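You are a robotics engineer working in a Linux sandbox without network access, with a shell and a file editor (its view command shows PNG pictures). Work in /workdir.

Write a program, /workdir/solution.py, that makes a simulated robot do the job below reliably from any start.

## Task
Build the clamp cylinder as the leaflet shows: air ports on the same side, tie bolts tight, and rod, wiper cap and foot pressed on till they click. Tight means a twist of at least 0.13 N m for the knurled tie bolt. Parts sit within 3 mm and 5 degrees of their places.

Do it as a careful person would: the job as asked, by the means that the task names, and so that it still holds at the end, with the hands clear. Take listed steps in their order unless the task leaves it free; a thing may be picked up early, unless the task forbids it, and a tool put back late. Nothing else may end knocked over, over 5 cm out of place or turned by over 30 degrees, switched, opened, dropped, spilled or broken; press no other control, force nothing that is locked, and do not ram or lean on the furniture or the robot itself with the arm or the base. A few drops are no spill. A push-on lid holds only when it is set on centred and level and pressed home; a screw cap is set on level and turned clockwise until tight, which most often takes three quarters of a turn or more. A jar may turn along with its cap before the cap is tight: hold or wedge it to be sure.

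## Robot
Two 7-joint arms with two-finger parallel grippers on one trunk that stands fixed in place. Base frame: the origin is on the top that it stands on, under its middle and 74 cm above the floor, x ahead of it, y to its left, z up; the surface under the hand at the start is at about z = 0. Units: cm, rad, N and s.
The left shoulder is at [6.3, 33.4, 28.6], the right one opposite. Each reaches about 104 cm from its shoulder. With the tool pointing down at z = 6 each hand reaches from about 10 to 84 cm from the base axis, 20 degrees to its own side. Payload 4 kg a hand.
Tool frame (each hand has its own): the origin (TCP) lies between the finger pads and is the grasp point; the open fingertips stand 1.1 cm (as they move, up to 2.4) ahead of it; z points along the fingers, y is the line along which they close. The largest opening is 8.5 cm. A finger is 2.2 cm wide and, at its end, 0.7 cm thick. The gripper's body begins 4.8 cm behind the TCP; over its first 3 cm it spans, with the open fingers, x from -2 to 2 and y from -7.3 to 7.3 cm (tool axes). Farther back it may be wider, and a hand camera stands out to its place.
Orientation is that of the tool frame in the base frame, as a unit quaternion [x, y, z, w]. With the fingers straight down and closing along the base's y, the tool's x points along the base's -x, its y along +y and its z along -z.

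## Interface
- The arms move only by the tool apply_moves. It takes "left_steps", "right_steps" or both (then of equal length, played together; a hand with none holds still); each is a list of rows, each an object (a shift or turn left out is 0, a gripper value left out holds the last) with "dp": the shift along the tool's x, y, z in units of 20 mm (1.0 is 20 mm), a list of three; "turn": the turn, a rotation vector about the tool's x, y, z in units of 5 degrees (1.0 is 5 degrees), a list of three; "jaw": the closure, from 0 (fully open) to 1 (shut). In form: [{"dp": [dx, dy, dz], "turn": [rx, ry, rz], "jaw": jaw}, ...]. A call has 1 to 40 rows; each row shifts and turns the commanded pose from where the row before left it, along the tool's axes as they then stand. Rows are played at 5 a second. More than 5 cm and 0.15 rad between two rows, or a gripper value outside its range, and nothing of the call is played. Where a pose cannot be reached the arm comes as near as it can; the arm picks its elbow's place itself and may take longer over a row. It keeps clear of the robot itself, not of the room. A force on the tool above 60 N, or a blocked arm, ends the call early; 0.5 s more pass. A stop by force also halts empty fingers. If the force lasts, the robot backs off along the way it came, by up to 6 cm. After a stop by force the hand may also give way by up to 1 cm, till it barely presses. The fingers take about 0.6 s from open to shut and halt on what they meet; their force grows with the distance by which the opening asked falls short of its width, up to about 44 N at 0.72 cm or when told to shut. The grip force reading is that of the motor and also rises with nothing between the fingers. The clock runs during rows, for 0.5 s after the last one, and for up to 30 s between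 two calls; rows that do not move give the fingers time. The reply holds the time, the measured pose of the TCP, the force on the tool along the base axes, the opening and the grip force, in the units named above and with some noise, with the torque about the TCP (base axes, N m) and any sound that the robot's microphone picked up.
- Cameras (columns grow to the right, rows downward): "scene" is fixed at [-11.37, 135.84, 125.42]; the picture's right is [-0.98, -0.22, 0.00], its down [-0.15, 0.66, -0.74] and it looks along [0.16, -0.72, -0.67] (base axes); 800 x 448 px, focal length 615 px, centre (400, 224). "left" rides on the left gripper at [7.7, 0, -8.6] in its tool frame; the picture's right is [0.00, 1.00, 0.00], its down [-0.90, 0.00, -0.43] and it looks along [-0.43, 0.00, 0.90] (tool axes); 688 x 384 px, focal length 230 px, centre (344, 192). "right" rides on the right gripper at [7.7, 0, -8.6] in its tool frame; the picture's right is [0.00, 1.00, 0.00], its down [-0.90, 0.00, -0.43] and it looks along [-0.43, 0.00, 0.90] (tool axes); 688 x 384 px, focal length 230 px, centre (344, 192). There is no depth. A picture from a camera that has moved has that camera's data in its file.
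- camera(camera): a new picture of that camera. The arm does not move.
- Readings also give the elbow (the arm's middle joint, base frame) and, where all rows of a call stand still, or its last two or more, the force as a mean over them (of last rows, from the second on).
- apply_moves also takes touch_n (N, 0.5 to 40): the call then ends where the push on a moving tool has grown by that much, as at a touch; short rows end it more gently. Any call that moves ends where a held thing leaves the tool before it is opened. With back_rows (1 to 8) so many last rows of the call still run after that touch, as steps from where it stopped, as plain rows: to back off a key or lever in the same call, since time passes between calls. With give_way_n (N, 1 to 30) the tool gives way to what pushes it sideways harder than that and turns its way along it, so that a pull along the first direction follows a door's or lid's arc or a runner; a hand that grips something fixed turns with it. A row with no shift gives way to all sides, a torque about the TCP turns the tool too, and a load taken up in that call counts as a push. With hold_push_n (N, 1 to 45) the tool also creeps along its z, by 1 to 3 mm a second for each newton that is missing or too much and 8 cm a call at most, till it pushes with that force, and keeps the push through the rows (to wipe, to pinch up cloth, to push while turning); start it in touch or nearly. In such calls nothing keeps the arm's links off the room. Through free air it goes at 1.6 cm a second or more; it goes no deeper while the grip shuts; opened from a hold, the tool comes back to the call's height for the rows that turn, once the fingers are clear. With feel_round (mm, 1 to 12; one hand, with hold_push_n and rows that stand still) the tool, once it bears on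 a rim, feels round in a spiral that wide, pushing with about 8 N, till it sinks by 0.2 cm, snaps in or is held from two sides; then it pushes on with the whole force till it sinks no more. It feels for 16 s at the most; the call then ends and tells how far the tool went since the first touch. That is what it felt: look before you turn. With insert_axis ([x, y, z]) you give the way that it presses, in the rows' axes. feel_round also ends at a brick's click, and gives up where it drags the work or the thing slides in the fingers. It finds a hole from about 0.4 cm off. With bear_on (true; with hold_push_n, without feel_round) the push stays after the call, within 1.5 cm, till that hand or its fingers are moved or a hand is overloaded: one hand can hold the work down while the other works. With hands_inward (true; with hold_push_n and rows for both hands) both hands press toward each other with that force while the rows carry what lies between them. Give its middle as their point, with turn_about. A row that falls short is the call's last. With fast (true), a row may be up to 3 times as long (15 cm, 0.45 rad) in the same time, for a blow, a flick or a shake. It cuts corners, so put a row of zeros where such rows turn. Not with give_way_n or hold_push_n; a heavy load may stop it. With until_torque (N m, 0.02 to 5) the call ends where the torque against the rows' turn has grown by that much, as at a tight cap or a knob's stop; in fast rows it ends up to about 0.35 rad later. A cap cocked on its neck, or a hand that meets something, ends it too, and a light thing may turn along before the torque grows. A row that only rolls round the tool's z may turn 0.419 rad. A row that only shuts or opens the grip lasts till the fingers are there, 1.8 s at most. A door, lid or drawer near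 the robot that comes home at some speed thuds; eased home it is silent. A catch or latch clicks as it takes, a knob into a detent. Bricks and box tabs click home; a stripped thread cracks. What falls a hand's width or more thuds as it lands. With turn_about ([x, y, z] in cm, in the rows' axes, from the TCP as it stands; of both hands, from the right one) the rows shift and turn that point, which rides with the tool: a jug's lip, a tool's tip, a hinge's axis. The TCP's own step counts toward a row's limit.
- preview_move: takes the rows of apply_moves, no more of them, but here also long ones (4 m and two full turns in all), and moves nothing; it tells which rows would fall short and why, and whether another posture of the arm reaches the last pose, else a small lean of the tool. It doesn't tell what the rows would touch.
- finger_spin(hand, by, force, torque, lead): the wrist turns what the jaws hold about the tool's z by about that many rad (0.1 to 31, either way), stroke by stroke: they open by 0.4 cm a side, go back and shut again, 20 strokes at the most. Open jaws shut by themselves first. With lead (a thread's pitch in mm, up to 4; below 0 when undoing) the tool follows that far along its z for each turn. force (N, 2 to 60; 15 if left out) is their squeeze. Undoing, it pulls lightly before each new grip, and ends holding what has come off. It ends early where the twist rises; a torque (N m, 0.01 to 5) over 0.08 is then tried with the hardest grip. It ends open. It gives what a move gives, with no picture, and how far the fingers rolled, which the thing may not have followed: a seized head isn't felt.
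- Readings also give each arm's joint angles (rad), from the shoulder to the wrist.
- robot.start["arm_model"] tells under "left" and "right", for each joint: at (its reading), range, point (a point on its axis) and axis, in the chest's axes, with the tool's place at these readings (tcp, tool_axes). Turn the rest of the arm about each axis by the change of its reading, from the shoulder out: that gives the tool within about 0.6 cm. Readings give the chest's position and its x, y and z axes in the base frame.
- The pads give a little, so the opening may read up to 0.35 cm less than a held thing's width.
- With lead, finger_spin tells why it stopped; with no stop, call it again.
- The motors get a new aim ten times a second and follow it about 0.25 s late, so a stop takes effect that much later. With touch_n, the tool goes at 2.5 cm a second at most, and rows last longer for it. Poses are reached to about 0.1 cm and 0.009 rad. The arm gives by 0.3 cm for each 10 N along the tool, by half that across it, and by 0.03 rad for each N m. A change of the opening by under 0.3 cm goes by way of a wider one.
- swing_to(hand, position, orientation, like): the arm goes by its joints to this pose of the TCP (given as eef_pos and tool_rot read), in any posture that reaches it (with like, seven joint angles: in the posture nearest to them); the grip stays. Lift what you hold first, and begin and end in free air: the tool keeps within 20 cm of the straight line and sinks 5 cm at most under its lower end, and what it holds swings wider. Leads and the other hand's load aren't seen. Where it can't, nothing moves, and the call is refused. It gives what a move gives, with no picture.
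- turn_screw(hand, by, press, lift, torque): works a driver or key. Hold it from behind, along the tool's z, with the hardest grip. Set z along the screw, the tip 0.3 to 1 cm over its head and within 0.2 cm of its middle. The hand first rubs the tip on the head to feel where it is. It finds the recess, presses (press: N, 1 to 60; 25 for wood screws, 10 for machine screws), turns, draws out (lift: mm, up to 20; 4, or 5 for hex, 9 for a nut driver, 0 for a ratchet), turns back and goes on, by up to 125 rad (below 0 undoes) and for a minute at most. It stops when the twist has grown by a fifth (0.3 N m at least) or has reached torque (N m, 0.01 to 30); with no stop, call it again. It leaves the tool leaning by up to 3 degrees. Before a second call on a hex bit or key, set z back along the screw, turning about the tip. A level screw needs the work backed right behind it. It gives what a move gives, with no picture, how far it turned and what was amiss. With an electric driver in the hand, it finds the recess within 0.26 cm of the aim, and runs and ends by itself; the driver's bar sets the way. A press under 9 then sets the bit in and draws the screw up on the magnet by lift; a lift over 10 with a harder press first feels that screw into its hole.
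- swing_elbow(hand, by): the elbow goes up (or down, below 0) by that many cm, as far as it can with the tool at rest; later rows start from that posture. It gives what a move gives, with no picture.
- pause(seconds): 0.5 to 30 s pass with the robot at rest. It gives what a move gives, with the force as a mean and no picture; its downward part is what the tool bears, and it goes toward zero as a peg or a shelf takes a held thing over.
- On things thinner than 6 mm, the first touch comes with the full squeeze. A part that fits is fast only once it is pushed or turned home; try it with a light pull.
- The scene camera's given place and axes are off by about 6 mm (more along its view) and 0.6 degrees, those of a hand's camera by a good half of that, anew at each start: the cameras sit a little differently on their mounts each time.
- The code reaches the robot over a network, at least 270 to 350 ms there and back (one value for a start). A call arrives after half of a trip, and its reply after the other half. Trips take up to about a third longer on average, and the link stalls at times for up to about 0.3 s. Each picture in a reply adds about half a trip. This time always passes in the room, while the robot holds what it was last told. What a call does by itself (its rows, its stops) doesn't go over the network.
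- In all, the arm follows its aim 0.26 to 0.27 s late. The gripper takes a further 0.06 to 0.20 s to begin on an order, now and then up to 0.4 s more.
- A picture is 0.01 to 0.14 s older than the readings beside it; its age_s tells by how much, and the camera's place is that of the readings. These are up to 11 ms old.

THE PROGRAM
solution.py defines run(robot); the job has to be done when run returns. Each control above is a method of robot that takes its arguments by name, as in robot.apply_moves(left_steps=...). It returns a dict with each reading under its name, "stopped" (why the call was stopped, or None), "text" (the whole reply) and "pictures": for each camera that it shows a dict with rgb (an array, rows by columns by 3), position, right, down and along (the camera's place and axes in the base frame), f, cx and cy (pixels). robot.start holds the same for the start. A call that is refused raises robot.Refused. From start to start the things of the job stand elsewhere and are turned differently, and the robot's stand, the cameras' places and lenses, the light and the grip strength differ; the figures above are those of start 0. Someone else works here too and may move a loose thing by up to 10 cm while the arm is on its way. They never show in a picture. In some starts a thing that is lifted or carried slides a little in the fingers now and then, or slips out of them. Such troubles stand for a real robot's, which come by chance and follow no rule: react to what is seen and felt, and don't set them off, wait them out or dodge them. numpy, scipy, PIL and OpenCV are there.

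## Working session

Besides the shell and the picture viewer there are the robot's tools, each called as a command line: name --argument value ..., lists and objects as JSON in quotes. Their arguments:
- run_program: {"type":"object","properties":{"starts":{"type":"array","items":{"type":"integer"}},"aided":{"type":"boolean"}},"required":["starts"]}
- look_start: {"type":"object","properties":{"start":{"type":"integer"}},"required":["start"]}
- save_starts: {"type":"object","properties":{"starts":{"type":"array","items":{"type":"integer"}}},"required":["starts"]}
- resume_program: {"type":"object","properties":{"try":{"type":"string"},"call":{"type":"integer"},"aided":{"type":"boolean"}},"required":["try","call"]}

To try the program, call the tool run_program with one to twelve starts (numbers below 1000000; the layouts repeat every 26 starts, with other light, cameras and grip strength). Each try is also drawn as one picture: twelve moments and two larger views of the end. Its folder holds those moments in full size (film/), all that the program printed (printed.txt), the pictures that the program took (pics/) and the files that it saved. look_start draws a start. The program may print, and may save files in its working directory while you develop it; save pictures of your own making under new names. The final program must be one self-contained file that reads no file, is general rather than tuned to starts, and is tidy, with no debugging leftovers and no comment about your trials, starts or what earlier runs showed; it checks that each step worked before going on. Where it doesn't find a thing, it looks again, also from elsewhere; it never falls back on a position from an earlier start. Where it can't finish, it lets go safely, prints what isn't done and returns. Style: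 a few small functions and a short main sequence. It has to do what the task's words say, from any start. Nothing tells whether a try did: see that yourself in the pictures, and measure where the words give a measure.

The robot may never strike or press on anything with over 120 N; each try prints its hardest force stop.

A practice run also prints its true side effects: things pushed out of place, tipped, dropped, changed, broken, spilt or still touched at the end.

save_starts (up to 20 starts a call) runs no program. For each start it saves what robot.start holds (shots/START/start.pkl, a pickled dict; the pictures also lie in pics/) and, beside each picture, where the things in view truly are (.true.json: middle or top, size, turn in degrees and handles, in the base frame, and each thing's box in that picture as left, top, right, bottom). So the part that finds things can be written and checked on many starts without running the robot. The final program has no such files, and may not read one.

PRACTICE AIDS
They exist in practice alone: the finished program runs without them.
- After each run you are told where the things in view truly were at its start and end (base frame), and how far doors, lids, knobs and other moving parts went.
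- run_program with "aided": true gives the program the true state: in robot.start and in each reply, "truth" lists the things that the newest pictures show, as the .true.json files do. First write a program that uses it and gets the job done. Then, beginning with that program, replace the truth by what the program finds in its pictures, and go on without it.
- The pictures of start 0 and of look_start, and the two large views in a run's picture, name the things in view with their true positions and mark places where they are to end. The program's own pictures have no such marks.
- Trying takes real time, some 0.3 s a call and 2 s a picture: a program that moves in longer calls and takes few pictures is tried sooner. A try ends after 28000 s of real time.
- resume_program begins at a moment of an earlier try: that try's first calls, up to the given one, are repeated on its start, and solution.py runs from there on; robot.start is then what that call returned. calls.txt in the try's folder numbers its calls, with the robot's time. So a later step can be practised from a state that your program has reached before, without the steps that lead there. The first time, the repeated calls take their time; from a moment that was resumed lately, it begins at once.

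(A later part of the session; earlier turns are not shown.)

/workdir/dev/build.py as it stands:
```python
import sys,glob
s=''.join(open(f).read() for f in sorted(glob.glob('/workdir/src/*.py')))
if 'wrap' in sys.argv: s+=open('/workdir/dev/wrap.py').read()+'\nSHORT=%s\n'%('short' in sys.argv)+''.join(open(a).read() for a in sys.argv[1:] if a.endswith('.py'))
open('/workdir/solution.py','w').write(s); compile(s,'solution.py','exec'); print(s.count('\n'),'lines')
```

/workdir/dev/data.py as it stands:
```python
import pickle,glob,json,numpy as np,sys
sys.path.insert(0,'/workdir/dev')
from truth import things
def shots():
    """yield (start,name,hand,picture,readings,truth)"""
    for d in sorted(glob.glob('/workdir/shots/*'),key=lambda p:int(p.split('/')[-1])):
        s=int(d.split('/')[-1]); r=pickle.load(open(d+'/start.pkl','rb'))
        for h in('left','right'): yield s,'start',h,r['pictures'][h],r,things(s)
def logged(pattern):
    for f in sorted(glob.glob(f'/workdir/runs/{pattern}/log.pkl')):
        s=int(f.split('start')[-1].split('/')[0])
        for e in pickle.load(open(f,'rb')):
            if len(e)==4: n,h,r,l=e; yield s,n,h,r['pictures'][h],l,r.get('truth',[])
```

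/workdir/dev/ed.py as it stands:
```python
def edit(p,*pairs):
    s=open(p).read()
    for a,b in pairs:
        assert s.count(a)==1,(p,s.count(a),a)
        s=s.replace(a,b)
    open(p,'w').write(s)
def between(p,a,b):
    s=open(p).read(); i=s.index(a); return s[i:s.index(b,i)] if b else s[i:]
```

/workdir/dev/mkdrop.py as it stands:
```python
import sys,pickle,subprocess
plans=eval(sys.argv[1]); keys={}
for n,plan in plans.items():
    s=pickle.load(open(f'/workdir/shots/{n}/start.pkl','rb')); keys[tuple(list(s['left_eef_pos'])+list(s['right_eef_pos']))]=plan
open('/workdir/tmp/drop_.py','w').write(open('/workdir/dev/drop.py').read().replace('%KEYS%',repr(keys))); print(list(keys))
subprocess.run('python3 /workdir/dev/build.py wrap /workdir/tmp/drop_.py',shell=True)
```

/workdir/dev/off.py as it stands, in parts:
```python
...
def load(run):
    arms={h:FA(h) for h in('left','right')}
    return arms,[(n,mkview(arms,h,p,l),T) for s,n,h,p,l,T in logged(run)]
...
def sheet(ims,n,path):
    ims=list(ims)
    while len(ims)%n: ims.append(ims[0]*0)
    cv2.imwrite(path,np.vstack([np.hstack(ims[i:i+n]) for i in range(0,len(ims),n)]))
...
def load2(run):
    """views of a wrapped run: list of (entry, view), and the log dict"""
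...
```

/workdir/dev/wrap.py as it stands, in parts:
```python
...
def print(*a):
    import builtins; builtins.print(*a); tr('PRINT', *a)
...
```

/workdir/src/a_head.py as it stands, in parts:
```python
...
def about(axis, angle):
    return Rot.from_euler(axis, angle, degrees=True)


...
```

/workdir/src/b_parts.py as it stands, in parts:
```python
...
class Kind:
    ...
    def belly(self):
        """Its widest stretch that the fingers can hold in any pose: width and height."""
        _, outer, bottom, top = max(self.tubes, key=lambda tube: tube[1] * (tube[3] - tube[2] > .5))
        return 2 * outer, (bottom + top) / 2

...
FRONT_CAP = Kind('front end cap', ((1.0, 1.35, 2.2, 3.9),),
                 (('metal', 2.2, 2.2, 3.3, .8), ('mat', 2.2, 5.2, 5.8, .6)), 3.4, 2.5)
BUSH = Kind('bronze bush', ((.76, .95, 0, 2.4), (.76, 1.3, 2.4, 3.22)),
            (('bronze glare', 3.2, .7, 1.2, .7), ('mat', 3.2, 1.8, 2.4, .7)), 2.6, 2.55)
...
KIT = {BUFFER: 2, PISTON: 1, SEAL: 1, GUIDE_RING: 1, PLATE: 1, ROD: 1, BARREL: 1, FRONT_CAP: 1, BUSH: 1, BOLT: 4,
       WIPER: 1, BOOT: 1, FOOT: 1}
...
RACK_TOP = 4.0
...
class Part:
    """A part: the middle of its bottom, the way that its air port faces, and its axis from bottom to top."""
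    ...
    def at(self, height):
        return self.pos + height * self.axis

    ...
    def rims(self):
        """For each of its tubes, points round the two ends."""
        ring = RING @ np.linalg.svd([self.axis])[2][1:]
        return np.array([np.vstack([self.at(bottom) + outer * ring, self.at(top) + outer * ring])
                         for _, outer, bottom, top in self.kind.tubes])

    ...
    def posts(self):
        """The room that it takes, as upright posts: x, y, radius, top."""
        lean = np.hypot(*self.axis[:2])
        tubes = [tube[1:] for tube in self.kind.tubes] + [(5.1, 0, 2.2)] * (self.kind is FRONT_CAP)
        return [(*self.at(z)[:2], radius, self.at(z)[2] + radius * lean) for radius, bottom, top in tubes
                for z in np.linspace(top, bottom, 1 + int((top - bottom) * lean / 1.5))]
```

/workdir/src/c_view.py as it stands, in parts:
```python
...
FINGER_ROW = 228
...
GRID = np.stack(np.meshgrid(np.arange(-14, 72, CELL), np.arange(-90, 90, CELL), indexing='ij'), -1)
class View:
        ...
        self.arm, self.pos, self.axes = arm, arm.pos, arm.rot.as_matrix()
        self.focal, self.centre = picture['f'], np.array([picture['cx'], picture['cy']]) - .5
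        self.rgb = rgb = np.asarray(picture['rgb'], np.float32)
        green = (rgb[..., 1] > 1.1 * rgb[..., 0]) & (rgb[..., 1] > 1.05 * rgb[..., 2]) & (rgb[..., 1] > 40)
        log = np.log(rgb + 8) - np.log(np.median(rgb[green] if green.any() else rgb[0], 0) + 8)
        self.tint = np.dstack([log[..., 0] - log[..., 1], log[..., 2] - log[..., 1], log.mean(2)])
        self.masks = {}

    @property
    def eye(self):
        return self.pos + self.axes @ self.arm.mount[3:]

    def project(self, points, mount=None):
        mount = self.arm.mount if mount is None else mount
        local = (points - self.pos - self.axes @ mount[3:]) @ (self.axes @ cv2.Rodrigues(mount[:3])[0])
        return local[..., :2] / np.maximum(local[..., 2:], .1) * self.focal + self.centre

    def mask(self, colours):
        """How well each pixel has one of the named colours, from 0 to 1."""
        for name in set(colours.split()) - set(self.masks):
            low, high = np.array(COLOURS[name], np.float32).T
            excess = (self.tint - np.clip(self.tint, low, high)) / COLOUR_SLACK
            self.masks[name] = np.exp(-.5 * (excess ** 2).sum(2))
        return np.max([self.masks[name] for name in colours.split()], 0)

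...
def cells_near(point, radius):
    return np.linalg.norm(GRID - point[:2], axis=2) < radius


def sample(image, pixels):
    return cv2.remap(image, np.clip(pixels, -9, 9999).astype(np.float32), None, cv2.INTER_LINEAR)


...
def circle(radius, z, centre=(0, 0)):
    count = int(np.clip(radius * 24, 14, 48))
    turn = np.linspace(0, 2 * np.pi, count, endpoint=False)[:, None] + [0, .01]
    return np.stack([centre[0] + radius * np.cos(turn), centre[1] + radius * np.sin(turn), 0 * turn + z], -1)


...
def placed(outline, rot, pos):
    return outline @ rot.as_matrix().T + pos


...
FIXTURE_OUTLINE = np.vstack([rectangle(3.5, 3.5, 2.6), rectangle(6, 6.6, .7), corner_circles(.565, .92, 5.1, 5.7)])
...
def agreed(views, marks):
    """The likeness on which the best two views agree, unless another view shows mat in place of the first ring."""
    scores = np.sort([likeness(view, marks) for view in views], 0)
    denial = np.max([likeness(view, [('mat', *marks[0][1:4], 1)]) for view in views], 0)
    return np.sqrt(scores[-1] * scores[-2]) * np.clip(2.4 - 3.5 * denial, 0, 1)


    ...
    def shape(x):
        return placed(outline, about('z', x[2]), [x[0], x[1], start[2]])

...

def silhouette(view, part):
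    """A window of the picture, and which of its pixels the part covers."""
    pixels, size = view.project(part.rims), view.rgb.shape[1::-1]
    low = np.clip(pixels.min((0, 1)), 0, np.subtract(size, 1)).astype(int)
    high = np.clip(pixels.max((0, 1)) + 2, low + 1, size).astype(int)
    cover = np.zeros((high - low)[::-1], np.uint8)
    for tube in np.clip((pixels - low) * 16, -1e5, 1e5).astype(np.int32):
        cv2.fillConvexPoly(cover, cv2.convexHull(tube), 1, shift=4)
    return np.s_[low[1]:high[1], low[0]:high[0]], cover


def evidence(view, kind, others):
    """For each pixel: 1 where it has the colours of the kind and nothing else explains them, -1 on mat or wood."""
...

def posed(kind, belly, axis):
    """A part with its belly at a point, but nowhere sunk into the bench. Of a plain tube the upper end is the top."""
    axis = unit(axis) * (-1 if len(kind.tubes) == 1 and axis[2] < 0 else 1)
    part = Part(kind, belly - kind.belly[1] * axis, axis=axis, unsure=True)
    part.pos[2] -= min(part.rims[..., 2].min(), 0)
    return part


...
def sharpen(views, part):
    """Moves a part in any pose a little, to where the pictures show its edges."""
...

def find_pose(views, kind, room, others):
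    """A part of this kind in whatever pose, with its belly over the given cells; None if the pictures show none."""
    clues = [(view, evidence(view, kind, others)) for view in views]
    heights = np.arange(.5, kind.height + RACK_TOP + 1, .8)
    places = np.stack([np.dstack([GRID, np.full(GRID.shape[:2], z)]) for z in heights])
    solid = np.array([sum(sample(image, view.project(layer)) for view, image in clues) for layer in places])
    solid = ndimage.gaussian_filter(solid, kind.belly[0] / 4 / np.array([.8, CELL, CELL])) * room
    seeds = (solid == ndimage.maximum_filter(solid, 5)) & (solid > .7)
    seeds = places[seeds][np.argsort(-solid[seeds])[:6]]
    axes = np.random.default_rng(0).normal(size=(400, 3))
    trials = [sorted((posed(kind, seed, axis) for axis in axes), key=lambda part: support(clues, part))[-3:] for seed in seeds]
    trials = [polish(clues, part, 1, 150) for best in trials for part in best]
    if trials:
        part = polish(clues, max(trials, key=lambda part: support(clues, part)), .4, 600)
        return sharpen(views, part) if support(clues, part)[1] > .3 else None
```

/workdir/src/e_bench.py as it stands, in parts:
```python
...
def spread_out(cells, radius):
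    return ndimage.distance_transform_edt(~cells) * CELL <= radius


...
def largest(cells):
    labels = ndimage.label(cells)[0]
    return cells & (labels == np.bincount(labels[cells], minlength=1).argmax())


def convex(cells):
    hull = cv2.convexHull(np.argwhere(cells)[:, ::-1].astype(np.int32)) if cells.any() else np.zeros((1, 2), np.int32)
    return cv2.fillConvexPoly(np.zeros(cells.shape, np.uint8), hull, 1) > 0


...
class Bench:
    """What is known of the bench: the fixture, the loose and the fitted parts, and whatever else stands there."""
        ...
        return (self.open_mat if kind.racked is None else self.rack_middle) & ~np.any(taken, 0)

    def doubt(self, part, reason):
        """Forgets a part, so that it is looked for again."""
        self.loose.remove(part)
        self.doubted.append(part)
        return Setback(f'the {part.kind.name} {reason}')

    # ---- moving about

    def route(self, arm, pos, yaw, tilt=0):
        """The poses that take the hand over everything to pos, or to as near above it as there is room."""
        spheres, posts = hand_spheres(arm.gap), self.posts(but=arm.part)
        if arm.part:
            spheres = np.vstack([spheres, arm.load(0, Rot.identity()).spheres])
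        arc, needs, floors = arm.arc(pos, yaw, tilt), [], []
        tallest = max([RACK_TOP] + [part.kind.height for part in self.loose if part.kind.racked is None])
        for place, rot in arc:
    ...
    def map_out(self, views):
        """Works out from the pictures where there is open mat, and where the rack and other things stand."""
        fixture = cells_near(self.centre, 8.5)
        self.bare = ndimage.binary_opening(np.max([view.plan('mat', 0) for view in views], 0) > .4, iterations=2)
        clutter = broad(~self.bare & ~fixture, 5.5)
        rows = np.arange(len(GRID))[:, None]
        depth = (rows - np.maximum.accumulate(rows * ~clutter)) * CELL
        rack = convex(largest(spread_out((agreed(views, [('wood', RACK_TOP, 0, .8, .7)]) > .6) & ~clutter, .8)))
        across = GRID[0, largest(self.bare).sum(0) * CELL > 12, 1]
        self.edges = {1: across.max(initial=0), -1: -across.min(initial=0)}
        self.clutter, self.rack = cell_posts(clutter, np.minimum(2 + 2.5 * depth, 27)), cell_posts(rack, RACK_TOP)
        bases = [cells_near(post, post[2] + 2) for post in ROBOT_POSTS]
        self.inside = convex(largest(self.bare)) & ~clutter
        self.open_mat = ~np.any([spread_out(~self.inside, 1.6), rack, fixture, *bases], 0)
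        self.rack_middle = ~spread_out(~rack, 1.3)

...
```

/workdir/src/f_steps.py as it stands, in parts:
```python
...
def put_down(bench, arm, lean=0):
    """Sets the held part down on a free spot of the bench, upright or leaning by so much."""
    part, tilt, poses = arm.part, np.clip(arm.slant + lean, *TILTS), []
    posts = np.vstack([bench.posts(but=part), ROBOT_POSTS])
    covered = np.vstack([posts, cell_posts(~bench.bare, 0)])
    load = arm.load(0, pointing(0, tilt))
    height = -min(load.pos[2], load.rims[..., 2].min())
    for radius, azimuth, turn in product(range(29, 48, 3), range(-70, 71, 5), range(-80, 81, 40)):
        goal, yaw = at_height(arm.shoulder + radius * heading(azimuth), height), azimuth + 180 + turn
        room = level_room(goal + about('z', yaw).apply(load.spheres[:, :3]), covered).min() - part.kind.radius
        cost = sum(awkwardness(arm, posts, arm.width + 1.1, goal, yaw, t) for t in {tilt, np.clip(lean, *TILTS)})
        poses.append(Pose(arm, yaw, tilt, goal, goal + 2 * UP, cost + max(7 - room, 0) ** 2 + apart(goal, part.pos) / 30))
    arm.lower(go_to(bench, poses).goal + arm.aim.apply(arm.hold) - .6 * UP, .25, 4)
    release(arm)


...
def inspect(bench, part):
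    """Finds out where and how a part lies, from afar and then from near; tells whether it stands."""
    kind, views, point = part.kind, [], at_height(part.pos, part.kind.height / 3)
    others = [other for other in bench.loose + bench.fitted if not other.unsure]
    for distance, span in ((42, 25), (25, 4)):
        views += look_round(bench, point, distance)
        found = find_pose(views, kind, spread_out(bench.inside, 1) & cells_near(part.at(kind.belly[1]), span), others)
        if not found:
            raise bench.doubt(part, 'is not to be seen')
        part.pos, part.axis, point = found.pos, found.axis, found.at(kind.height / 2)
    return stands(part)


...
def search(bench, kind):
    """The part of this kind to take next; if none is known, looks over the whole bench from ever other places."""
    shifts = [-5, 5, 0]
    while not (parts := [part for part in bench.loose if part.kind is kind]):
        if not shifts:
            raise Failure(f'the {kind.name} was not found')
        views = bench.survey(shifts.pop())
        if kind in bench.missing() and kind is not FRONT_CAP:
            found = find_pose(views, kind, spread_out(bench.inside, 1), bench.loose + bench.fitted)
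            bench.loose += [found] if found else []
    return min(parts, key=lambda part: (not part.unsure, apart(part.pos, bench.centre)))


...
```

```bash
cd /workdir; for r in 5 6; do grep -v " lower \|cannot\| stock " runs/017_start$r/trace.txt | cut -c1-190 | awk 'NR<=75'; echo; done
```

```text
    9.4 unwound right [ 42.79 -16.9   36.03] [17. 12. -8. 83.  1. 85. -1.] 
   22.7 unwound left [47.52 26.36 36.01] [ 8. 15. -0. 80.  0. 86.  1.] 
  123.3 == knurled tie bolt
  160.7   locate knurled tie bolt right -130 0 True [ 34.77 -14.96   0.  ] moved 2.5  TRUE d=[ 2.23 -0.54] z=[0.0, 15.4] yaw=-90.0 tilt=0
  165.1   locate knurled tie bolt right -130 0 True [ 34.01 -14.77   0.  ] moved 0.8  TRUE d=[ 2.99 -0.73] z=[0.0, 15.4] yaw=-90.0 tilt=0
  171.1 PRINT the knurled tie bolt was missed by the fingers
  177.4    go look_round right 240 0 [17.74 -5.62 33.39] cost 3.1
  184.0    go look_round right 180 25 [ 45.77 -33.09  30.83] cost 5.1
  190.2    go look_round left 180 25 [45.44  3.53 30.98] cost 7.2
  190.2   pose knurled tie bolt 3 None
  190.2 PRINT the knurled tie bolt is not to be seen
  214.9   locate knurled tie bolt right -130 0 True [ 36.97 -20.28   0.  ] moved 0.3  TRUE d=[ 0.03 -0.02] z=[0.0, 15.4] yaw=-90.0 tilt=0
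  222.7   held right gap 1.79 43.9 hold [ 0.06  0.   16.32]
  227.7 DROPPED knurled tie bolt plain (array([ 0.2, -1.3]), [0.0, 15.4], 1)
  231.0   locate knurled tie bolt right -130 0 True [ 37.2  -20.02   0.  ] moved 0.2  TRUE d=[-0.1  -0.18] z=[0.0, 15.4] yaw=-100.0 tilt=1
  239.9   held right gap 1.75 43.8 hold [ 0.11 -0.   16.29]
  250.8    elbow aside right 26 [-2. 69. 64.] [ 47.14 -36.97  10.3 ]
  250.8    go put_down right 215 -60 [ 47.14 -36.97   8.3 ] cost 2.1
  261.3 DROPPED knurled tie bolt tilted (array([-5.9, -4.2]), [-0.9, 2.2], 87)
  268.0    go look_round right 120 0 [ 42.8  -37.74  33.39] cost 2.8
  274.9    go look_round right 270 25 [ 40.1  -17.01  30.83] cost 5.8
  281.6    go look_round right 180 0 [ 58.56 -10.1   33.39] cost 9.2
  281.6   pose knurled tie bolt 3 [ 52.81 -32.99   0.83] tilt 88.3 az -145 TRUE (array([ 0.09, -0.01, -0.23]), 87) cpu 12
  297.8    go look_round right 180 25 [ 55.53 -21.81  14.24] cost 2.9
  303.5    go look_round right 150 0 [ 44.63 -40.77  14.13] cost 4.0
  309.6    go look_round right 270 0 [ 41.63 -36.19  14.13] cost 5.9
  309.6   pose knurled tie bolt 6 [ 52.89 -33.03   0.68] tilt 87.4 az -145 TRUE (array([ 0.01,  0.03, -0.08]), 87) cpu 7
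  321.2    play right 13 {} [ 43.42 -38.71  13.69] -136.3 gap 2.93 0.0 F [-1.0, 0.8, 0.0] Mz 0.01  stopped in row 10 (right hand): the arm was blocked (upper arm on some
  321.2    TRAVEL FAILED right [ 43.65 -39.47   6.12] -145.15 -45 at [ 43.42 -38.71  13.69] -136 [-1.215, 0.545, -0.738, 2.276, -0.782, 0.387, 2.07]
  321.2 PRINT stopped in row 10 (right hand): the arm was blocked (upper arm on something outside); the commanded pose is now the measured one
  331.6    go look_round right 120 0 [ 43.22 -37.63  33.39] cost 2.6
  338.3    go look_round right 270 25 [ 40.52 -16.89  30.83] cost 5.8
  345.1    go look_round right 180 0 [58.98 -9.98 33.39] cost 9.4
  345.1   pose knurled tie bolt 3 [ 52.79 -33.     0.93] tilt 87.9 az -145 TRUE (array([ 0.11,  0.  , -0.33]), 87) cpu 11
  361.5    go look_round right 180 25 [ 55.51 -21.82  14.34] cost 2.9
  366.7    go look_round right 150 0 [ 44.6  -40.78  14.23] cost 4.0
  372.7    go look_round right 270 0 [ 41.61 -36.21  14.23] cost 5.9
  372.7   pose knurled tie bolt 6 [ 52.94 -33.02   0.76] tilt 87.7 az -145 TRUE (array([-0.04,  0.02, -0.16]), 87) cpu 8
  385.1    play right 13 {} [ 43.47 -38.99  13.38] -138.9 gap 3.95 0.0 F [0.2, 0.2, -0.8] Mz 0.01  stopped in row 10 (right hand): the arm was blocked (upper arm on some
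  385.1    TRAVEL FAILED right [ 43.69 -39.44   6.21] -145.2 -45 at [ 43.47 -38.99  13.38] -139 [-1.201, 0.55, -0.665, 2.316, -1.052, 0.398, 2.346]
  385.1 PRINT stopped in row 10 (right hand): the arm was blocked (upper arm on something outside); the commanded pose is now the measured one
  387.5 == bronze bush
  402.3   locate bronze bush left 50 0 True [42.78  3.97  0.  ] moved 0.0  TRUE d=[0.02 0.03] z=[0.0, 3.2] yaw=101.0 tilt=0
  412.2 PRINT the bronze bush was missed by the fingers
  418.6    go look_round left 60 0 [26.89 13.81 29.34] cost 3.2
  431.6    go look_round right 150 25 [ 43.8  -17.77  26.78] cost 3.7
  440.3    go look_round left 210 25 [43.52 25.54 26.94] cost 5.1
  440.3   pose bronze bush 3 None
  440.3 PRINT the bronze bush is not to be seen
  448.1 unwound left [45.5  25.45 36.  ] [12. 12.  2. 83. -1. 85.  1.] 
  453.8 unwound right [ 46.25 -33.    36.01] [-1. 12. -1. 83.  0. 85.  0.] 
  541.5   pose bronze bush 15 None
  575.0 unwound right [32.05 -2.73 36.05] [47. 12. -2. 83.  0. 85.  1.] 
  581.8 unwound left [37.07 59.02 36.01] [-40.  12.   0.  82.   0.  85.   0.] 
  668.9   pose bronze bush 15 None
  702.7 unwound right [32.07 -2.77 35.98] [46. 12. -4. 83.  1. 85.  0.] 
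  710.8 unwound left [36.85 59.21 35.99] [-40.  13.   1.  82.   0.  85.   1.] 
  802.4   pose bronze bush 15 None
  802.4 PRINT FAILED the bronze bush was not found
  802.4 == piston
  836.8   locate piston right -130 0 True [36.97 -3.48  2.4 ] moved 0.2  TRUE d=[ 0.03 -0.02] z=[2.4, 7.2] yaw=-90.0 tilt=0
  844.1   held right gap 2.39 43.6 hold [ 0.07 -0.    5.32]
  849.5 DROPPED piston plain (array([-13. ,   1.9]), [-2.0, 6.3], 118)
  853.4    go look_round right 240 0 [20.89  4.87 29.87] cost 3.3
  858.5    go look_round right 180 25 [ 48.91 -22.6   27.31] cost 5.2
  866.5    go look_round left 180 25 [48.58 14.02 27.46] cost 7.1
  866.5   pose piston 3 [24.08 -2.39  2.36] tilt 125.0 az 20 TRUE (array([ 0.12, -0.01, -0.26]), 118) cpu 3
  874.5    go look_round left 180 25 [26.47  8.42 15.92] cost 3.4
  881.8    go look_round left 60 0 [16.17  6.29 15.66] cost 3.7
  886.0    go look_round left 90 25 [34.9  -4.78 15.92] cost 4.7
  886.0   pose piston 6 [24.16 -2.43  2.17] tilt 117.4 az 23 TRUE (array([ 0.04,  0.03, -0.07]), 118) cpu 6
  900.8    go stand_up left 23 -45 [24.62 -2.23  3.21] cost 19.1
  920.6    go put_down left 125 12 [32.58 45.66  3.5 ] cost 4.2
  930.6    go look_round left 150 25 [33.88 22.51 27.46] cost 3.5
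  935.6    go look_round left 210 0 [23.68 59.97 29.87] cost 4.8

    8.6 unwound left [45.83  2.97 36.  ] [44. 26. 12. 63. -6. 91.  5.] 
   23.1 unwound right [ 46.   -38.07  35.99] [-7. 12.  1. 83.  0. 85.  1.] 
  168.6 == piston rod
  190.3   locate piston rod right -130 0 True [ 37.   -20.31   2.6 ] moved 0.4  TRUE d=[-0.    0.01] z=[2.6, 17.9] yaw=-90.0 tilt=0
  199.0   held right gap 1.37 26.0 hold [-0.    0.   14.18]
  200.5    play right 3 {} [ 36.6  -20.96  22.84] -129.9 gap 1.96 0.1 F [-0.2, 0.2, -0.4] Mz 0.02 thud 
  204.1 DROPPED piston rod plain (array([-15. ,  -5.5]), [-1.3, 3.5], 94)
  208.1    go look_round right 210 0 [27.03 -5.23 32.96] cost 3.3
  213.0    go look_round right 150 25 [ 37.15 -42.71  30.55] cost 4.8
  217.9    go look_round right 150 25 [ 55.64 -10.68  30.55] cost 7.2
  217.9   pose piston rod 3 [ 21.35 -26.42   1.15] tilt 94.2 az -60 TRUE (array([ 0.25,  0.02, -0.05]), 94) cpu 13
  237.1    go look_round right 120 0 [ 29.04 -17.98  14.07] cost 4.9
  244.6    go look_round right 300 25 [ 29.82 -18.84  14.32] cost 6.2
  259.9    go look_round left 0 25 [ 18.74 -15.55  14.41] cost 10.2
  259.9   pose piston rod 6 [ 21.56 -26.39   1.14] tilt 93.4 az -59 TRUE (array([ 0.04, -0.01, -0.04]), 94) cpu 16
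  291.3    go stand_up right 121 35 [ 22.12 -27.33   2.78] cost 3.2
  306.3    go put_back right 150 -58 [ 35.5  -19.44  11.19] cost 1.2
  323.7    go look_round right 210 0 [27.44 -4.6  32.96] cost 3.2
  328.8    go look_round right 150 25 [ 37.56 -42.08  30.55] cost 4.8
  333.6    go look_round right 150 25 [ 56.05 -10.05  30.55] cost 7.5
  333.6   pose piston rod 3 [30.92 -0.56  1.5 ] tilt 92.7 az -135 TRUE (array([  6.08, -19.74,   8.7 ]), 0) cpu 12
  350.7    go look_round right 210 25 [38.5  -9.03 14.67] cost 3.8
  357.1    go look_round right 270 0 [20.04 -4.01 14.42] cost 3.8
  363.9    go look_round right 120 25 [22.44 -8.13 14.67] cost 5.0
  363.9   pose piston rod 6 None
  363.9 PRINT the piston rod is not to be seen
  399.2 unwound right [32.03 -2.79 36.  ] [44. 12. -6. 83.  1. 85. -0.] 
  406.8 unwound left [45.65 40.34 35.98] [-10.  12.   1.  83.   0.  85.   1.] 
  505.6    go look_round right 210 0 [27.61 -4.73 32.96] cost 2.3
  511.8    go look_round right 150 25 [ 37.73 -42.2   30.55] cost 4.8
  516.8    go look_round right 150 25 [ 56.22 -10.18  30.55] cost 7.5
  516.8   pose piston rod 3 [31.43 -0.65  1.89] tilt 90.0 az 49 TRUE (array([  5.57, -19.65,   8.31]), 0) cpu 12
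  533.4    go look_round right 210 25 [39.01 -9.13 15.06] cost 3.8
  538.1    go look_round right 270 0 [20.55 -4.11 14.81] cost 3.8
  545.0    go look_round right 120 25 [22.96 -8.23 15.06] cost 5.0
  545.0   pose piston rod 6 None
  545.0 PRINT the piston rod is not to be seen
  565.1 == clamp foot
  579.1   locate clamp foot left -260 0 True [ 12.21 -17.44   0.  ] moved 0.3  TRUE d=[-0.01  0.04] z=[0.0, 2.7] yaw=-40.0 tilt=0
  587.5   held left gap 4.16 26.3 hold [-0.01  0.    3.73]
  594.9 DROPPED clamp foot plain (array([-10.4,  -0.7]), [0.0, 2.7], 180)
  598.7    go look_round left 120 0 [27.27 -7.84 28.98] cost 3.6
  606.5    elbow aside left 13 [ 92.  43. -53.] [-8.   -7.31 26.46]
  606.5    go look_round left 30 25 [-8.   -7.31 26.46] cost 5.6
  619.3    go look_round right 300 25 [21.7   1.77 26.37] cost 8.7
  619.3   pose clamp foot 3 [  0.98 -18.21   1.63] tilt 176.2 az 65 TRUE (array([-0.08,  0.11, -0.23]), 180) cpu 3
  637.7    go look_round left 150 25 [ 8.81 -9.86 14.89] cost 5.0
  644.8    go look_round left 60 0 [-6.8  -9.97 14.75] cost 4.2
  648.8    go look_round left 90 25 [ -9.88 -20.81  14.89] cost 7.6
  648.8   pose clamp foot 6 [  0.98 -18.14   1.65] tilt 179.3 az 132 TRUE (array([-0.08,  0.04, -0.25]), 180) cpu 6
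  657.4 unwound left [ -9.75 -20.73  22.17] [101.  63. -11.  24.   3. 118. -18.] 
  666.0 unwound left [38.4  -4.86 35.97] [50. 26.  1. 63. -0. 91.  1.] 
  682.0    go stand_up right 177 -60 [ -0.17 -18.07   2.5 ] cost 28.1
  703.7    go put_down right 190 29 [ 39.21 -52.4    3.19] cost 4.4
  713.7    go look_round right 180 0 [ 39.28 -33.85  28.78] cost 3.0
  718.4    go look_round right 150 25 [ 58.77 -41.99  26.37] cost 8.6
  725.9    go look_round right 330 25 [ 39.21 -30.41  26.37] cost 14.1
  725.9   pose clamp foot 3 [ 39.44 -51.96   1.81] tilt 59.0 az 165 TRUE (array([-0.14, -0.14, -0.21]), 61) cpu 3
  736.1    go look_round right 180 25 [ 41.76 -41.08  14.98] cost 4.0
  743.4    go look_round right 60 0 [ 31.53 -43.4   14.73] cost 4.8
  748.0    go look_round right 120 25 [ 50.02 -48.54  14.98] cost 7.2
  748.0   pose clamp foot 6 [ 39.46 -52.04   1.64] tilt 60.3 az 168 TRUE (array([-0.16, -0.06, -0.04]), 61) cpu 6
  759.9    go stand_up right 168 -20 [ 38.17 -51.76   3.38] cost 14.3
  777.0    go put_down right 190 -20 [ 39.21 -52.4    3.12] cost 2.7
  788.2    go look_round right 180 0 [ 41.24 -33.54  28.78] cost 3.2
  794.8    go look_round right 30 0 [ 32.8  -35.55  28.78] cost 11.2
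  799.2    go look_round right 90 0 [ 60.07 -51.44  28.78] cost 12.9
  799.2   pose clamp foot 3 [ 40.57 -52.32   1.58] tilt 65.3 az -176 TRUE (array([-0.07,  0.12,  0.02]), 61) cpu 3
  806.1    go look_round right 90 0 [ 51.45 -48.86  14.5 ] cost 2.7
  810.1    go look_round right 60 25 [ 29.77 -48.77  14.75] cost 3.9
  818.5    go look_round right 270 25 [ 29.69 -49.99  14.75] cost 5.1
  818.5   pose clamp foot 6 [ 40.5  -52.2    1.53] tilt 58.7 az -173 TRUE (array([-0.  ,  0.  ,  0.07]), 61) cpu 5
  835.0    go stand_up right -173 -30 [ 39.   -52.38   3.2 ] cost 2.2
  851.5    play right 16 {} [ 28.47 -52.25  10.24] -220.1 gap 4.13 25.9 F [-0.4, -0.6, -0.7] Mz 0.02  stopped in row 15 (right hand): the arm was blocked (upper arm on some
  851.5    TRAVEL FAILED right [ 28.52 -52.04   5.5 ] 140 28.68 at [ 28.47 -52.25  10.24] -220 [-1.255, 0.86, -0.895, 1.815, 0.513, 1.311, -0.59]
```

```bash
cd /workdir
grep -v " lower \|cannot\| stock " runs/017_start5/trace.txt | cut -c1-170 | awk 'NR>75' | grep -v look_round; cat > tmp/l.py <<'E'
exec(open('/workdir/dev/off.py').read())
L,d=load2('017_start5')
print([(i,round(e['time']),e['tag'][:6]) for i,e in enumerate(L) if 150<e['time']<200 or 400<e['time']<445])
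ix=[i for i,e in enumerate(L) if round(e['time']) in (161,177,184,190,402,419,432,440)]
sheet([cv2.imread(L[i]['file'])[:300] for i in ix],2,'/workdir/tmp/a.png')
E
python3 tmp/l.py
```

```text
  942.4   pose piston 3 [32.25 44.9   2.25] tilt 40.3 az 145 TRUE (array([-0.05, -0.  , -0.05]), 41) cpu 6
  972.6   pose piston 6 [32.23 44.89  2.24] tilt 40.6 az 145 TRUE (array([-0.03,  0.01, -0.04]), 41) cpu 6
  988.5    go stand_up left 145 -15 [32.18 44.92  3.11] cost 1.5
 1005.1    go put_back left 270 26 [36.97 -3.04  5.48] cost 59.2
 1041.2   pose piston 3 [36.99 -3.48  4.86] tilt 2.1 az -113 TRUE (array([ 0.01, -0.02, -0.06]), 0) cpu 4
 1067.5   pose piston 6 [36.99 -3.49  4.77] tilt 0.7 az 49 TRUE (array([ 0.01, -0.01,  0.03]), 0) cpu 7
 1067.5 STOOD
[(16, 161, 'approa'), (17, 165, 'approa'), (18, 177, 'look_r'), (19, 184, 'look_r'), (20, 190, 'look_r'), (37, 402, 'approa'), (38, 419, 'look_r'), (39, 432, 'look_r'), (40, 440, 'look_r')]
```

View /workdir/tmp/a.png

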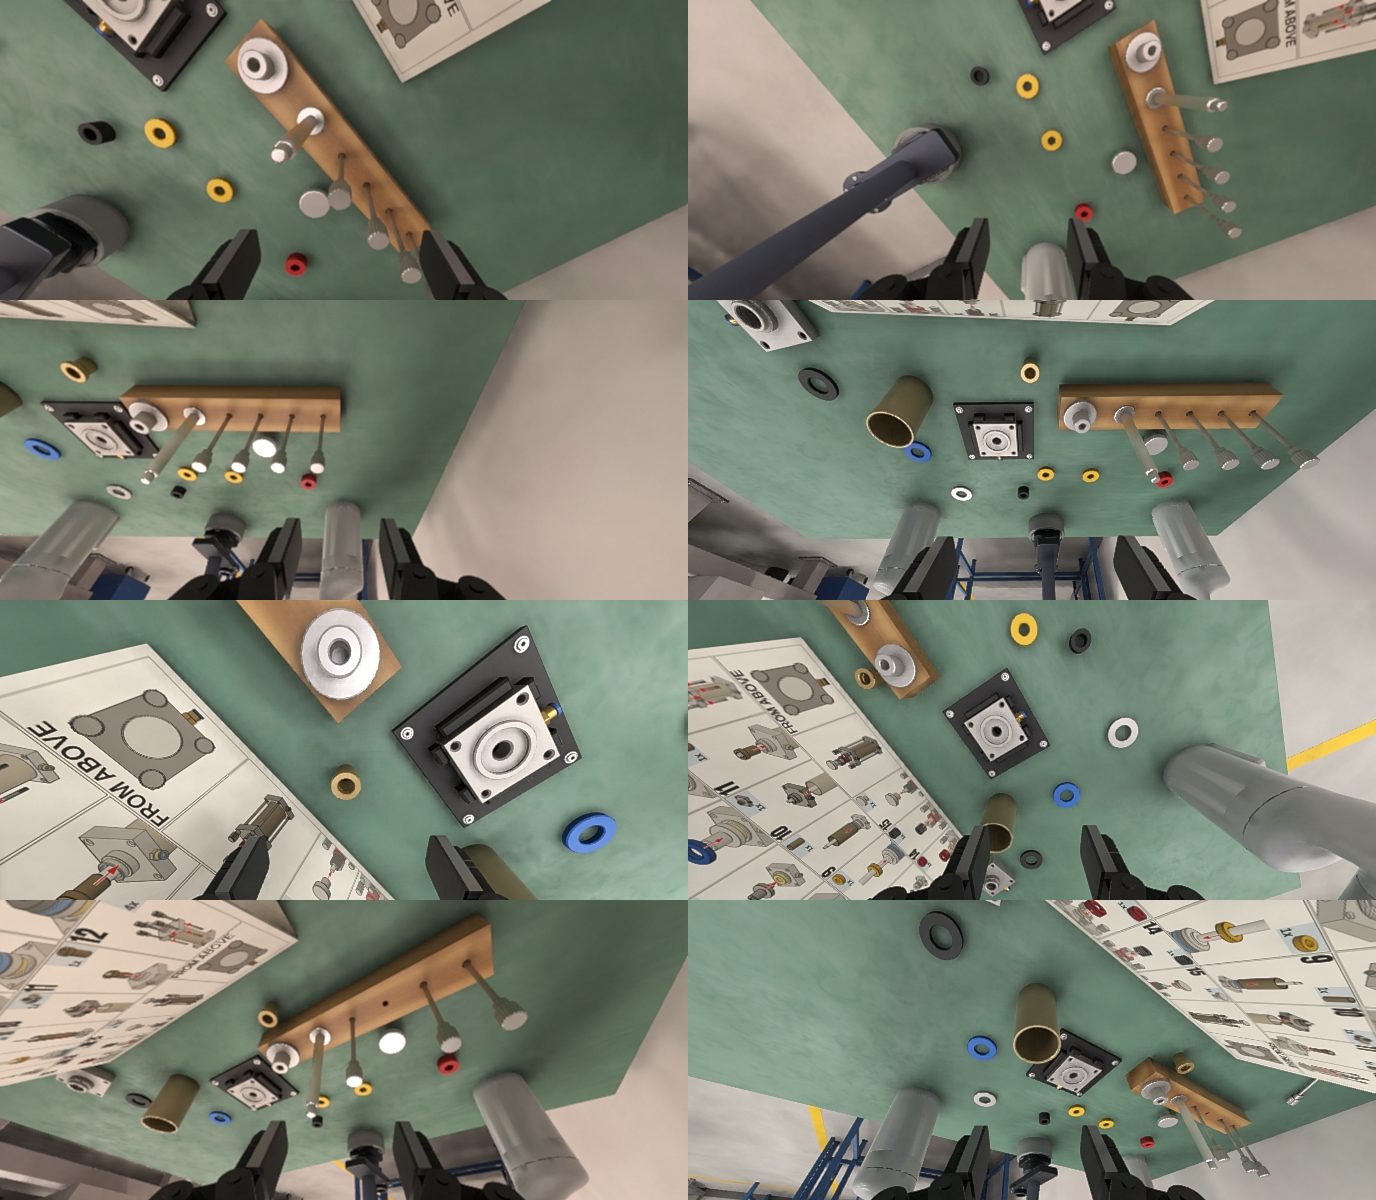

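```bash
cd /workdir && cat >> dev/off.py <<'E'
K={k.name:k for k in KIT}
def pose_case(L,i):
    """the arguments of the find_pose call logged at entry i"""
    e=L[i]; n=e['nviews']
    return [L[j]['view'] for j in range(i-n+1,i+1)],K[e['sought']],np.unpackbits(e['room'])[:GRID[...,0].size].reshape(GRID.shape[:2])>0,[Part(K[a],b) for a,b in e['others']]
def ev_image(v,im): return np.dstack([np.clip(-im,0,1)*160,v.rgb.mean(2)*.45,np.clip(im,0,1)*255]).astype(np.uint8)[:FINGER_ROW]
def offline_bench(d):
    b=Bench.__new__(Bench); b.loose,b.fitted,b.doubted,b.holes=[],[],[],[]; b.centre,b.port=d['centre'],d['port']; b.clutter=b.rack=np.zeros((0,4)); b.rack_cells=None; return b
E
cat > tmp/l.py <<'E'
exec(open('/workdir/dev/off.py').read())
L,d=load2('017_start5'); L6,d6=load2('017_start6')
print([(i,e['sought'][-5:],e['nviews'],bool(e['found'])) for i,e in enumerate(L) if 'sought' in e]);print([(i,e['sought'][-5:],e['nviews'],bool(e['found'])) for i,e in enumerate(L6) if 'sought' in e])
rows=[]
for LL,i in ((L,20),(L,40),(L6,[i for i,e in enumerate(L6) if 'sought' in e][2])):
    V,k,room,oth=pose_case(LL,i); rows.append(np.hstack([ev_image(v,evidence(v,k,oth))[:,100:600] for v in V]))
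b=offline_bench(d); V=[L[j]['view'] for j in range(41,56)]; b.map_out(V)
m=np.dstack([b.open_mat*120+b.rack_middle*130,b.inside*150,np.clip(agreed(V,BUSH.marks_at_rest)*255,0,255)]).astype(np.uint8)
m=cv2.resize(m[60:180,110:330],None,fx=4,fy=4,interpolation=0); w=cv2.resize((np.clip(agreed(V,[('wood',4,0,.8,.7)]),0,1)*255).astype(np.uint8)[60:180,125:280],None,fx=4,fy=4,interpolation=0)
rows.append(np.hstack([m,np.dstack([w]*3)])); cv2.imwrite('/workdir/tmp/a.png',np.vstack(rows))
for j in (38,39,40,43,47,48):
    v=L[j]['view']; p=v.project(circle(1.05,3.2,(42.4,-5.1))[:,0][None]); print(j,np.median(sample(v.tint,p)[0],0))
E
python3 tmp/l.py
```

```text
[(20, ' bolt', 3, False), (27, ' bolt', 3, True), (30, ' bolt', 6, True), (33, ' bolt', 3, True), (36, ' bolt', 6, True), (40, ' bush', 3, False), (55, ' bush', 15, False), (70, ' bush', 15, False), (85, ' bush', 15, False), (90, 'iston', 3, True), (93, 'iston', 6, True), (96, 'iston', 3, True), (99, 'iston', 6, True), (102, 'iston', 3, True), (105, 'iston', 6, True)]
[(24, 'n rod', 3, True), (27, 'n rod', 6, True), (30, 'n rod', 3, True), (33, 'n rod', 6, False), (50, 'n rod', 3, True), (53, 'n rod', 6, False), (58, ' foot', 3, True), (61, ' foot', 6, True), (64, ' foot', 3, True), (67, ' foot', 6, True), (70, ' foot', 3, True), (73, ' foot', 6, True), (76, ' foot', 3, False)]
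38 [ 0.35 -0.18  0.08]
39 [ 0.34 -0.15  0.46]
40 [ 0.35 -0.17  0.04]
43 [ 0.35 -0.19  0.13]
47 [ 0.31 -0.11  0.66]
48 [ 0.32 -0.13  0.55]
```

View /workdir/tmp/a.png

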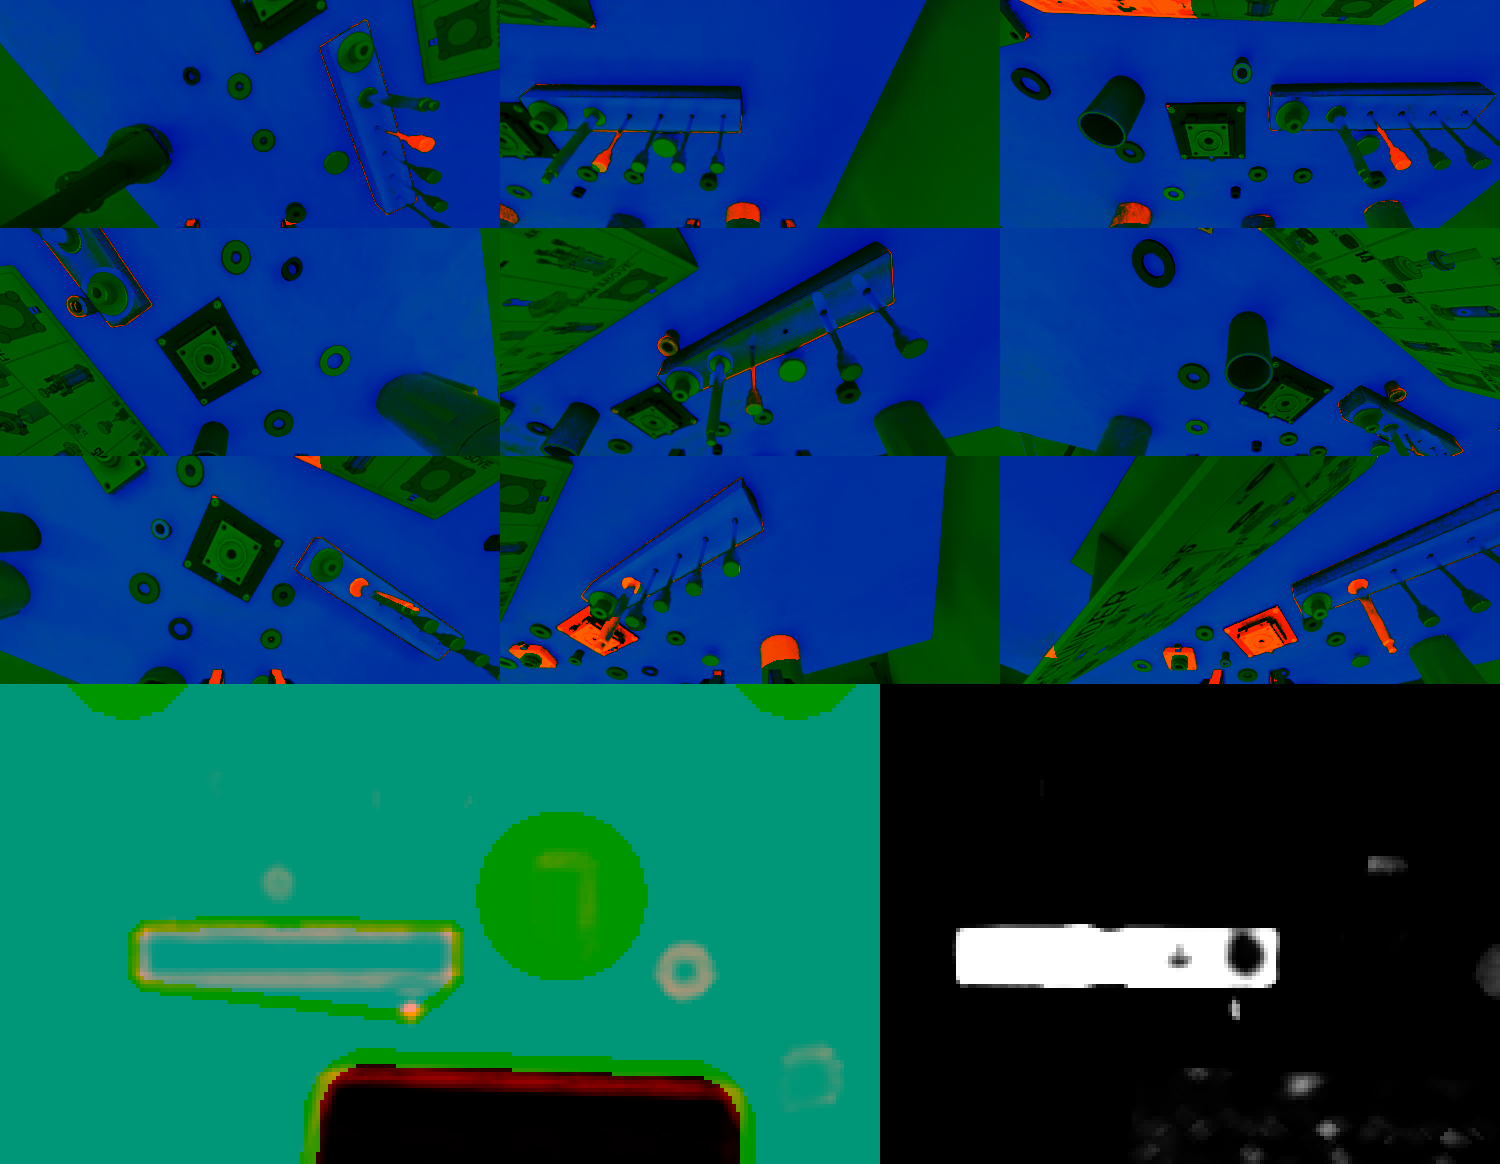

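```bash
cd /workdir && python3 - <<'E'
exec(open('/workdir/dev/ed.py').read())
c='src/c_view.py'
edit(c,(between(c,"def silhouette(","def posed("),'''def silhouette(view, solids):
    """A window of the picture, and which of its pixels are covered by the hulls of these sets of points."""
    pixels, size = view.project(solids), view.rgb.shape[1::-1]
    low = np.clip(pixels.min((0, 1)), 0, np.subtract(size, 1)).astype(int)
    high = np.clip(pixels.max((0, 1)) + 2, low + 1, size).astype(int)
    cover = np.zeros((high - low)[::-1], np.uint8)
    for solid in np.clip((pixels - low) * 16, -1e5, 1e5).astype(np.int32):
        cv2.fillConvexPoly(cover, cv2.convexHull(solid), 1, shift=4)
    return np.s_[low[1]:high[1], low[0]:high[0]], cover


def covered(view, *things):
    """The pixels that lie on or next to these things, each made of solids."""
    image = np.zeros(view.rgb.shape[:2], np.uint8)
    for window, cover in (silhouette(view, solids) for solids in things):
        image[window] |= cover
    return cv2.dilate(image, np.ones((5, 5)))


def evidence(view, kind, parts, fixture, rack):
    """For each pixel: up to 1 where it has the colours of the kind and nothing else explains them, -1 on the mat."""
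    like, wood = view.mask(kind.colours), view.mask('wood')
    size = int(2 * (kind.radius + 1.2) * view.focal / max(view.eye[2] - kind.height, 12)) | 1
    disc = cv2.getStructuringElement(cv2.MORPH_ELLIPSE, (size, size))
    large = cv2.dilate((cv2.filter2D(view.mask('mat wood'), -1, disc / disc.sum()) < .1).astype(np.uint8), disc)
    explained = np.max([covered(view, *(part.rims for part in parts)), covered(view, rack) * wood,
                        (large | covered(view, fixture)) * view.mask('steel black glare')], 0)
    clues = (like - explained).clip(0) - np.maximum(view.mask('mat'), wood / 3) * (1 - like)
    clues[FINGER_ROW:] = 0
    return clues


def support(clues, part):
    """How far the evidence speaks for a part in this pose: summed over its silhouettes, and as a share of them."""
    total, area, rims = 0, 0, part.rims
    for view, image in clues.items():
        window, cover = silhouette(view, rims)
        total += float((image[window] * cover).sum())
        area += int(cover[:max(FINGER_ROW - window[0].start, 0)].sum())
    return total, total / max(area, 1)


'''),
('''def find_pose(views, kind, room, others):''','''def find_pose(clues, kind, room):'''),
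('''    clues = [(view, evidence(view, kind, others)) for view in views]
''',''),
("for view, image in clues) for layer","for view, image in clues.items()) for layer"),
("return sharpen(views, part) if","return sharpen(list(clues), part) if"))
edit('src/b_parts.py',
('''    @property
    def radius(self):
        return 5.1 if self is FRONT_CAP else max(tube[1] for tube in self.tubes)
''','''    @property
    def bulk(self):
        """Cylinders that hold it: radius, bottom, top."""
        return [tube[1:] for tube in self.tubes] + [(5.1, 0, 2.2)] * (self is FRONT_CAP)

    @property
    def radius(self):
        return max(self.bulk)[0]
'''),
('''np.vstack([self.at(bottom) + outer * ring, self.at(top) + outer * ring])
                         for _, outer, bottom, top in self.kind.tubes])''','''np.vstack([self.at(bottom) + radius * ring, self.at(top) + radius * ring])
                         for radius, bottom, top in self.kind.bulk])'''),
("For each of its tubes, points","For each cylinder of its bulk, points"),
('''        tubes = [tube[1:] for tube in self.kind.tubes] + [(5.1, 0, 2.2)] * (self.kind is FRONT_CAP)
''',''),("for radius, bottom, top in tubes\n","for radius, bottom, top in self.kind.bulk\n"))
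e='src/e_bench.py'
edit(e,('''    # ---- moving about
''','''    def clues(self, views, kind):
        """For each picture, the evidence for a part of this kind other than those whose places are known."""
        parts = [part for part in self.loose + self.fitted if not part.unsure]
        fixture = placed(FIXTURE_OUTLINE[:, 0] * 1.08, about('z', self.port), self.centre)
        rack = np.vstack([self.rack[:, [0, 1, 3]], self.rack[:, :3] * [1, 1, 0], self.centre][:2 if len(self.rack) else 3])
        return {view: evidence(view, kind, parts, fixture[None], rack[None]) for view in views}

    # ---- moving about
'''),
("convex(largest(spread_out((agreed(views, [('wood', RACK_TOP, 0, .8, .7)]) > .6) & ~clutter, .8)))",
 "spread_out(convex(largest((agreed(views, [('wood', RACK_TOP, 0, .8, .7)]) > .6) & ~clutter)), .8)"))
f='src/f_steps.py'
edit(f,("    others = [other for other in bench.loose + bench.fitted if not other.unsure]\n",""),
("find_pose(views, kind, spread_out(bench.inside, 1) & cells_near(part.at(kind.belly[1]), span), others)","find_pose(bench.clues(views, kind), kind, spread_out(bench.inside, 1) & cells_near(part.at(kind.belly[1]), span))"),
("find_pose(views, kind, spread_out(bench.inside, 1), bench.loose + bench.fitted)","find_pose(bench.clues(views, kind), kind, spread_out(bench.inside, 1))"),
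("height = -min(load.pos[2], load.rims[..., 2].min())","height = -load.rims[..., 2].min()"))
E
cat > tmp/rack.py <<'E'
exec(open('/workdir/dev/off.py').read())
import os
for r in sorted(os.path.basename(os.path.dirname(f)) for f in glob.glob('/workdir/runs/01[4-9]*/log2.pkl')):
    try: L,d=load2(r)
    except Exception as e: print(r,'skip'); continue
    b=offline_bench(d); V=[e['view'] for e in L[:10]]
    b.map_out(V); c=GRID[b.rack_middle]-b.centre[:2]; print(r,c.min(0),c.max(0))
E
python3 tmp/rack.py
```

```text
014_start16 [  3.41 -42.  ] [  8.21 -10.8 ]
014_start21 [  3.58 -42.2 ] [  8.78 -11.  ]Traceback (most recent call last):
  File "/workdir/tmp/rack.py", line 7, in <module>
    b.map_out(V); c=GRID[b.rack_middle]-b.centre[:2]; print(r,c.min(0),c.max(0))
    ~~~~~~~~~^^^
  File "/workdir/src/e_bench.py", line 184, in map_out
    fixture = cells_near(self.centre, 8.5)
  File "/workdir/src/c_view.py", line 59, in cells_near
    return np.linalg.norm(GRID - point[:2], axis=2) < radius
                                 ~~~~~^^^^
TypeError: 'NoneType' object is not subscriptable
```

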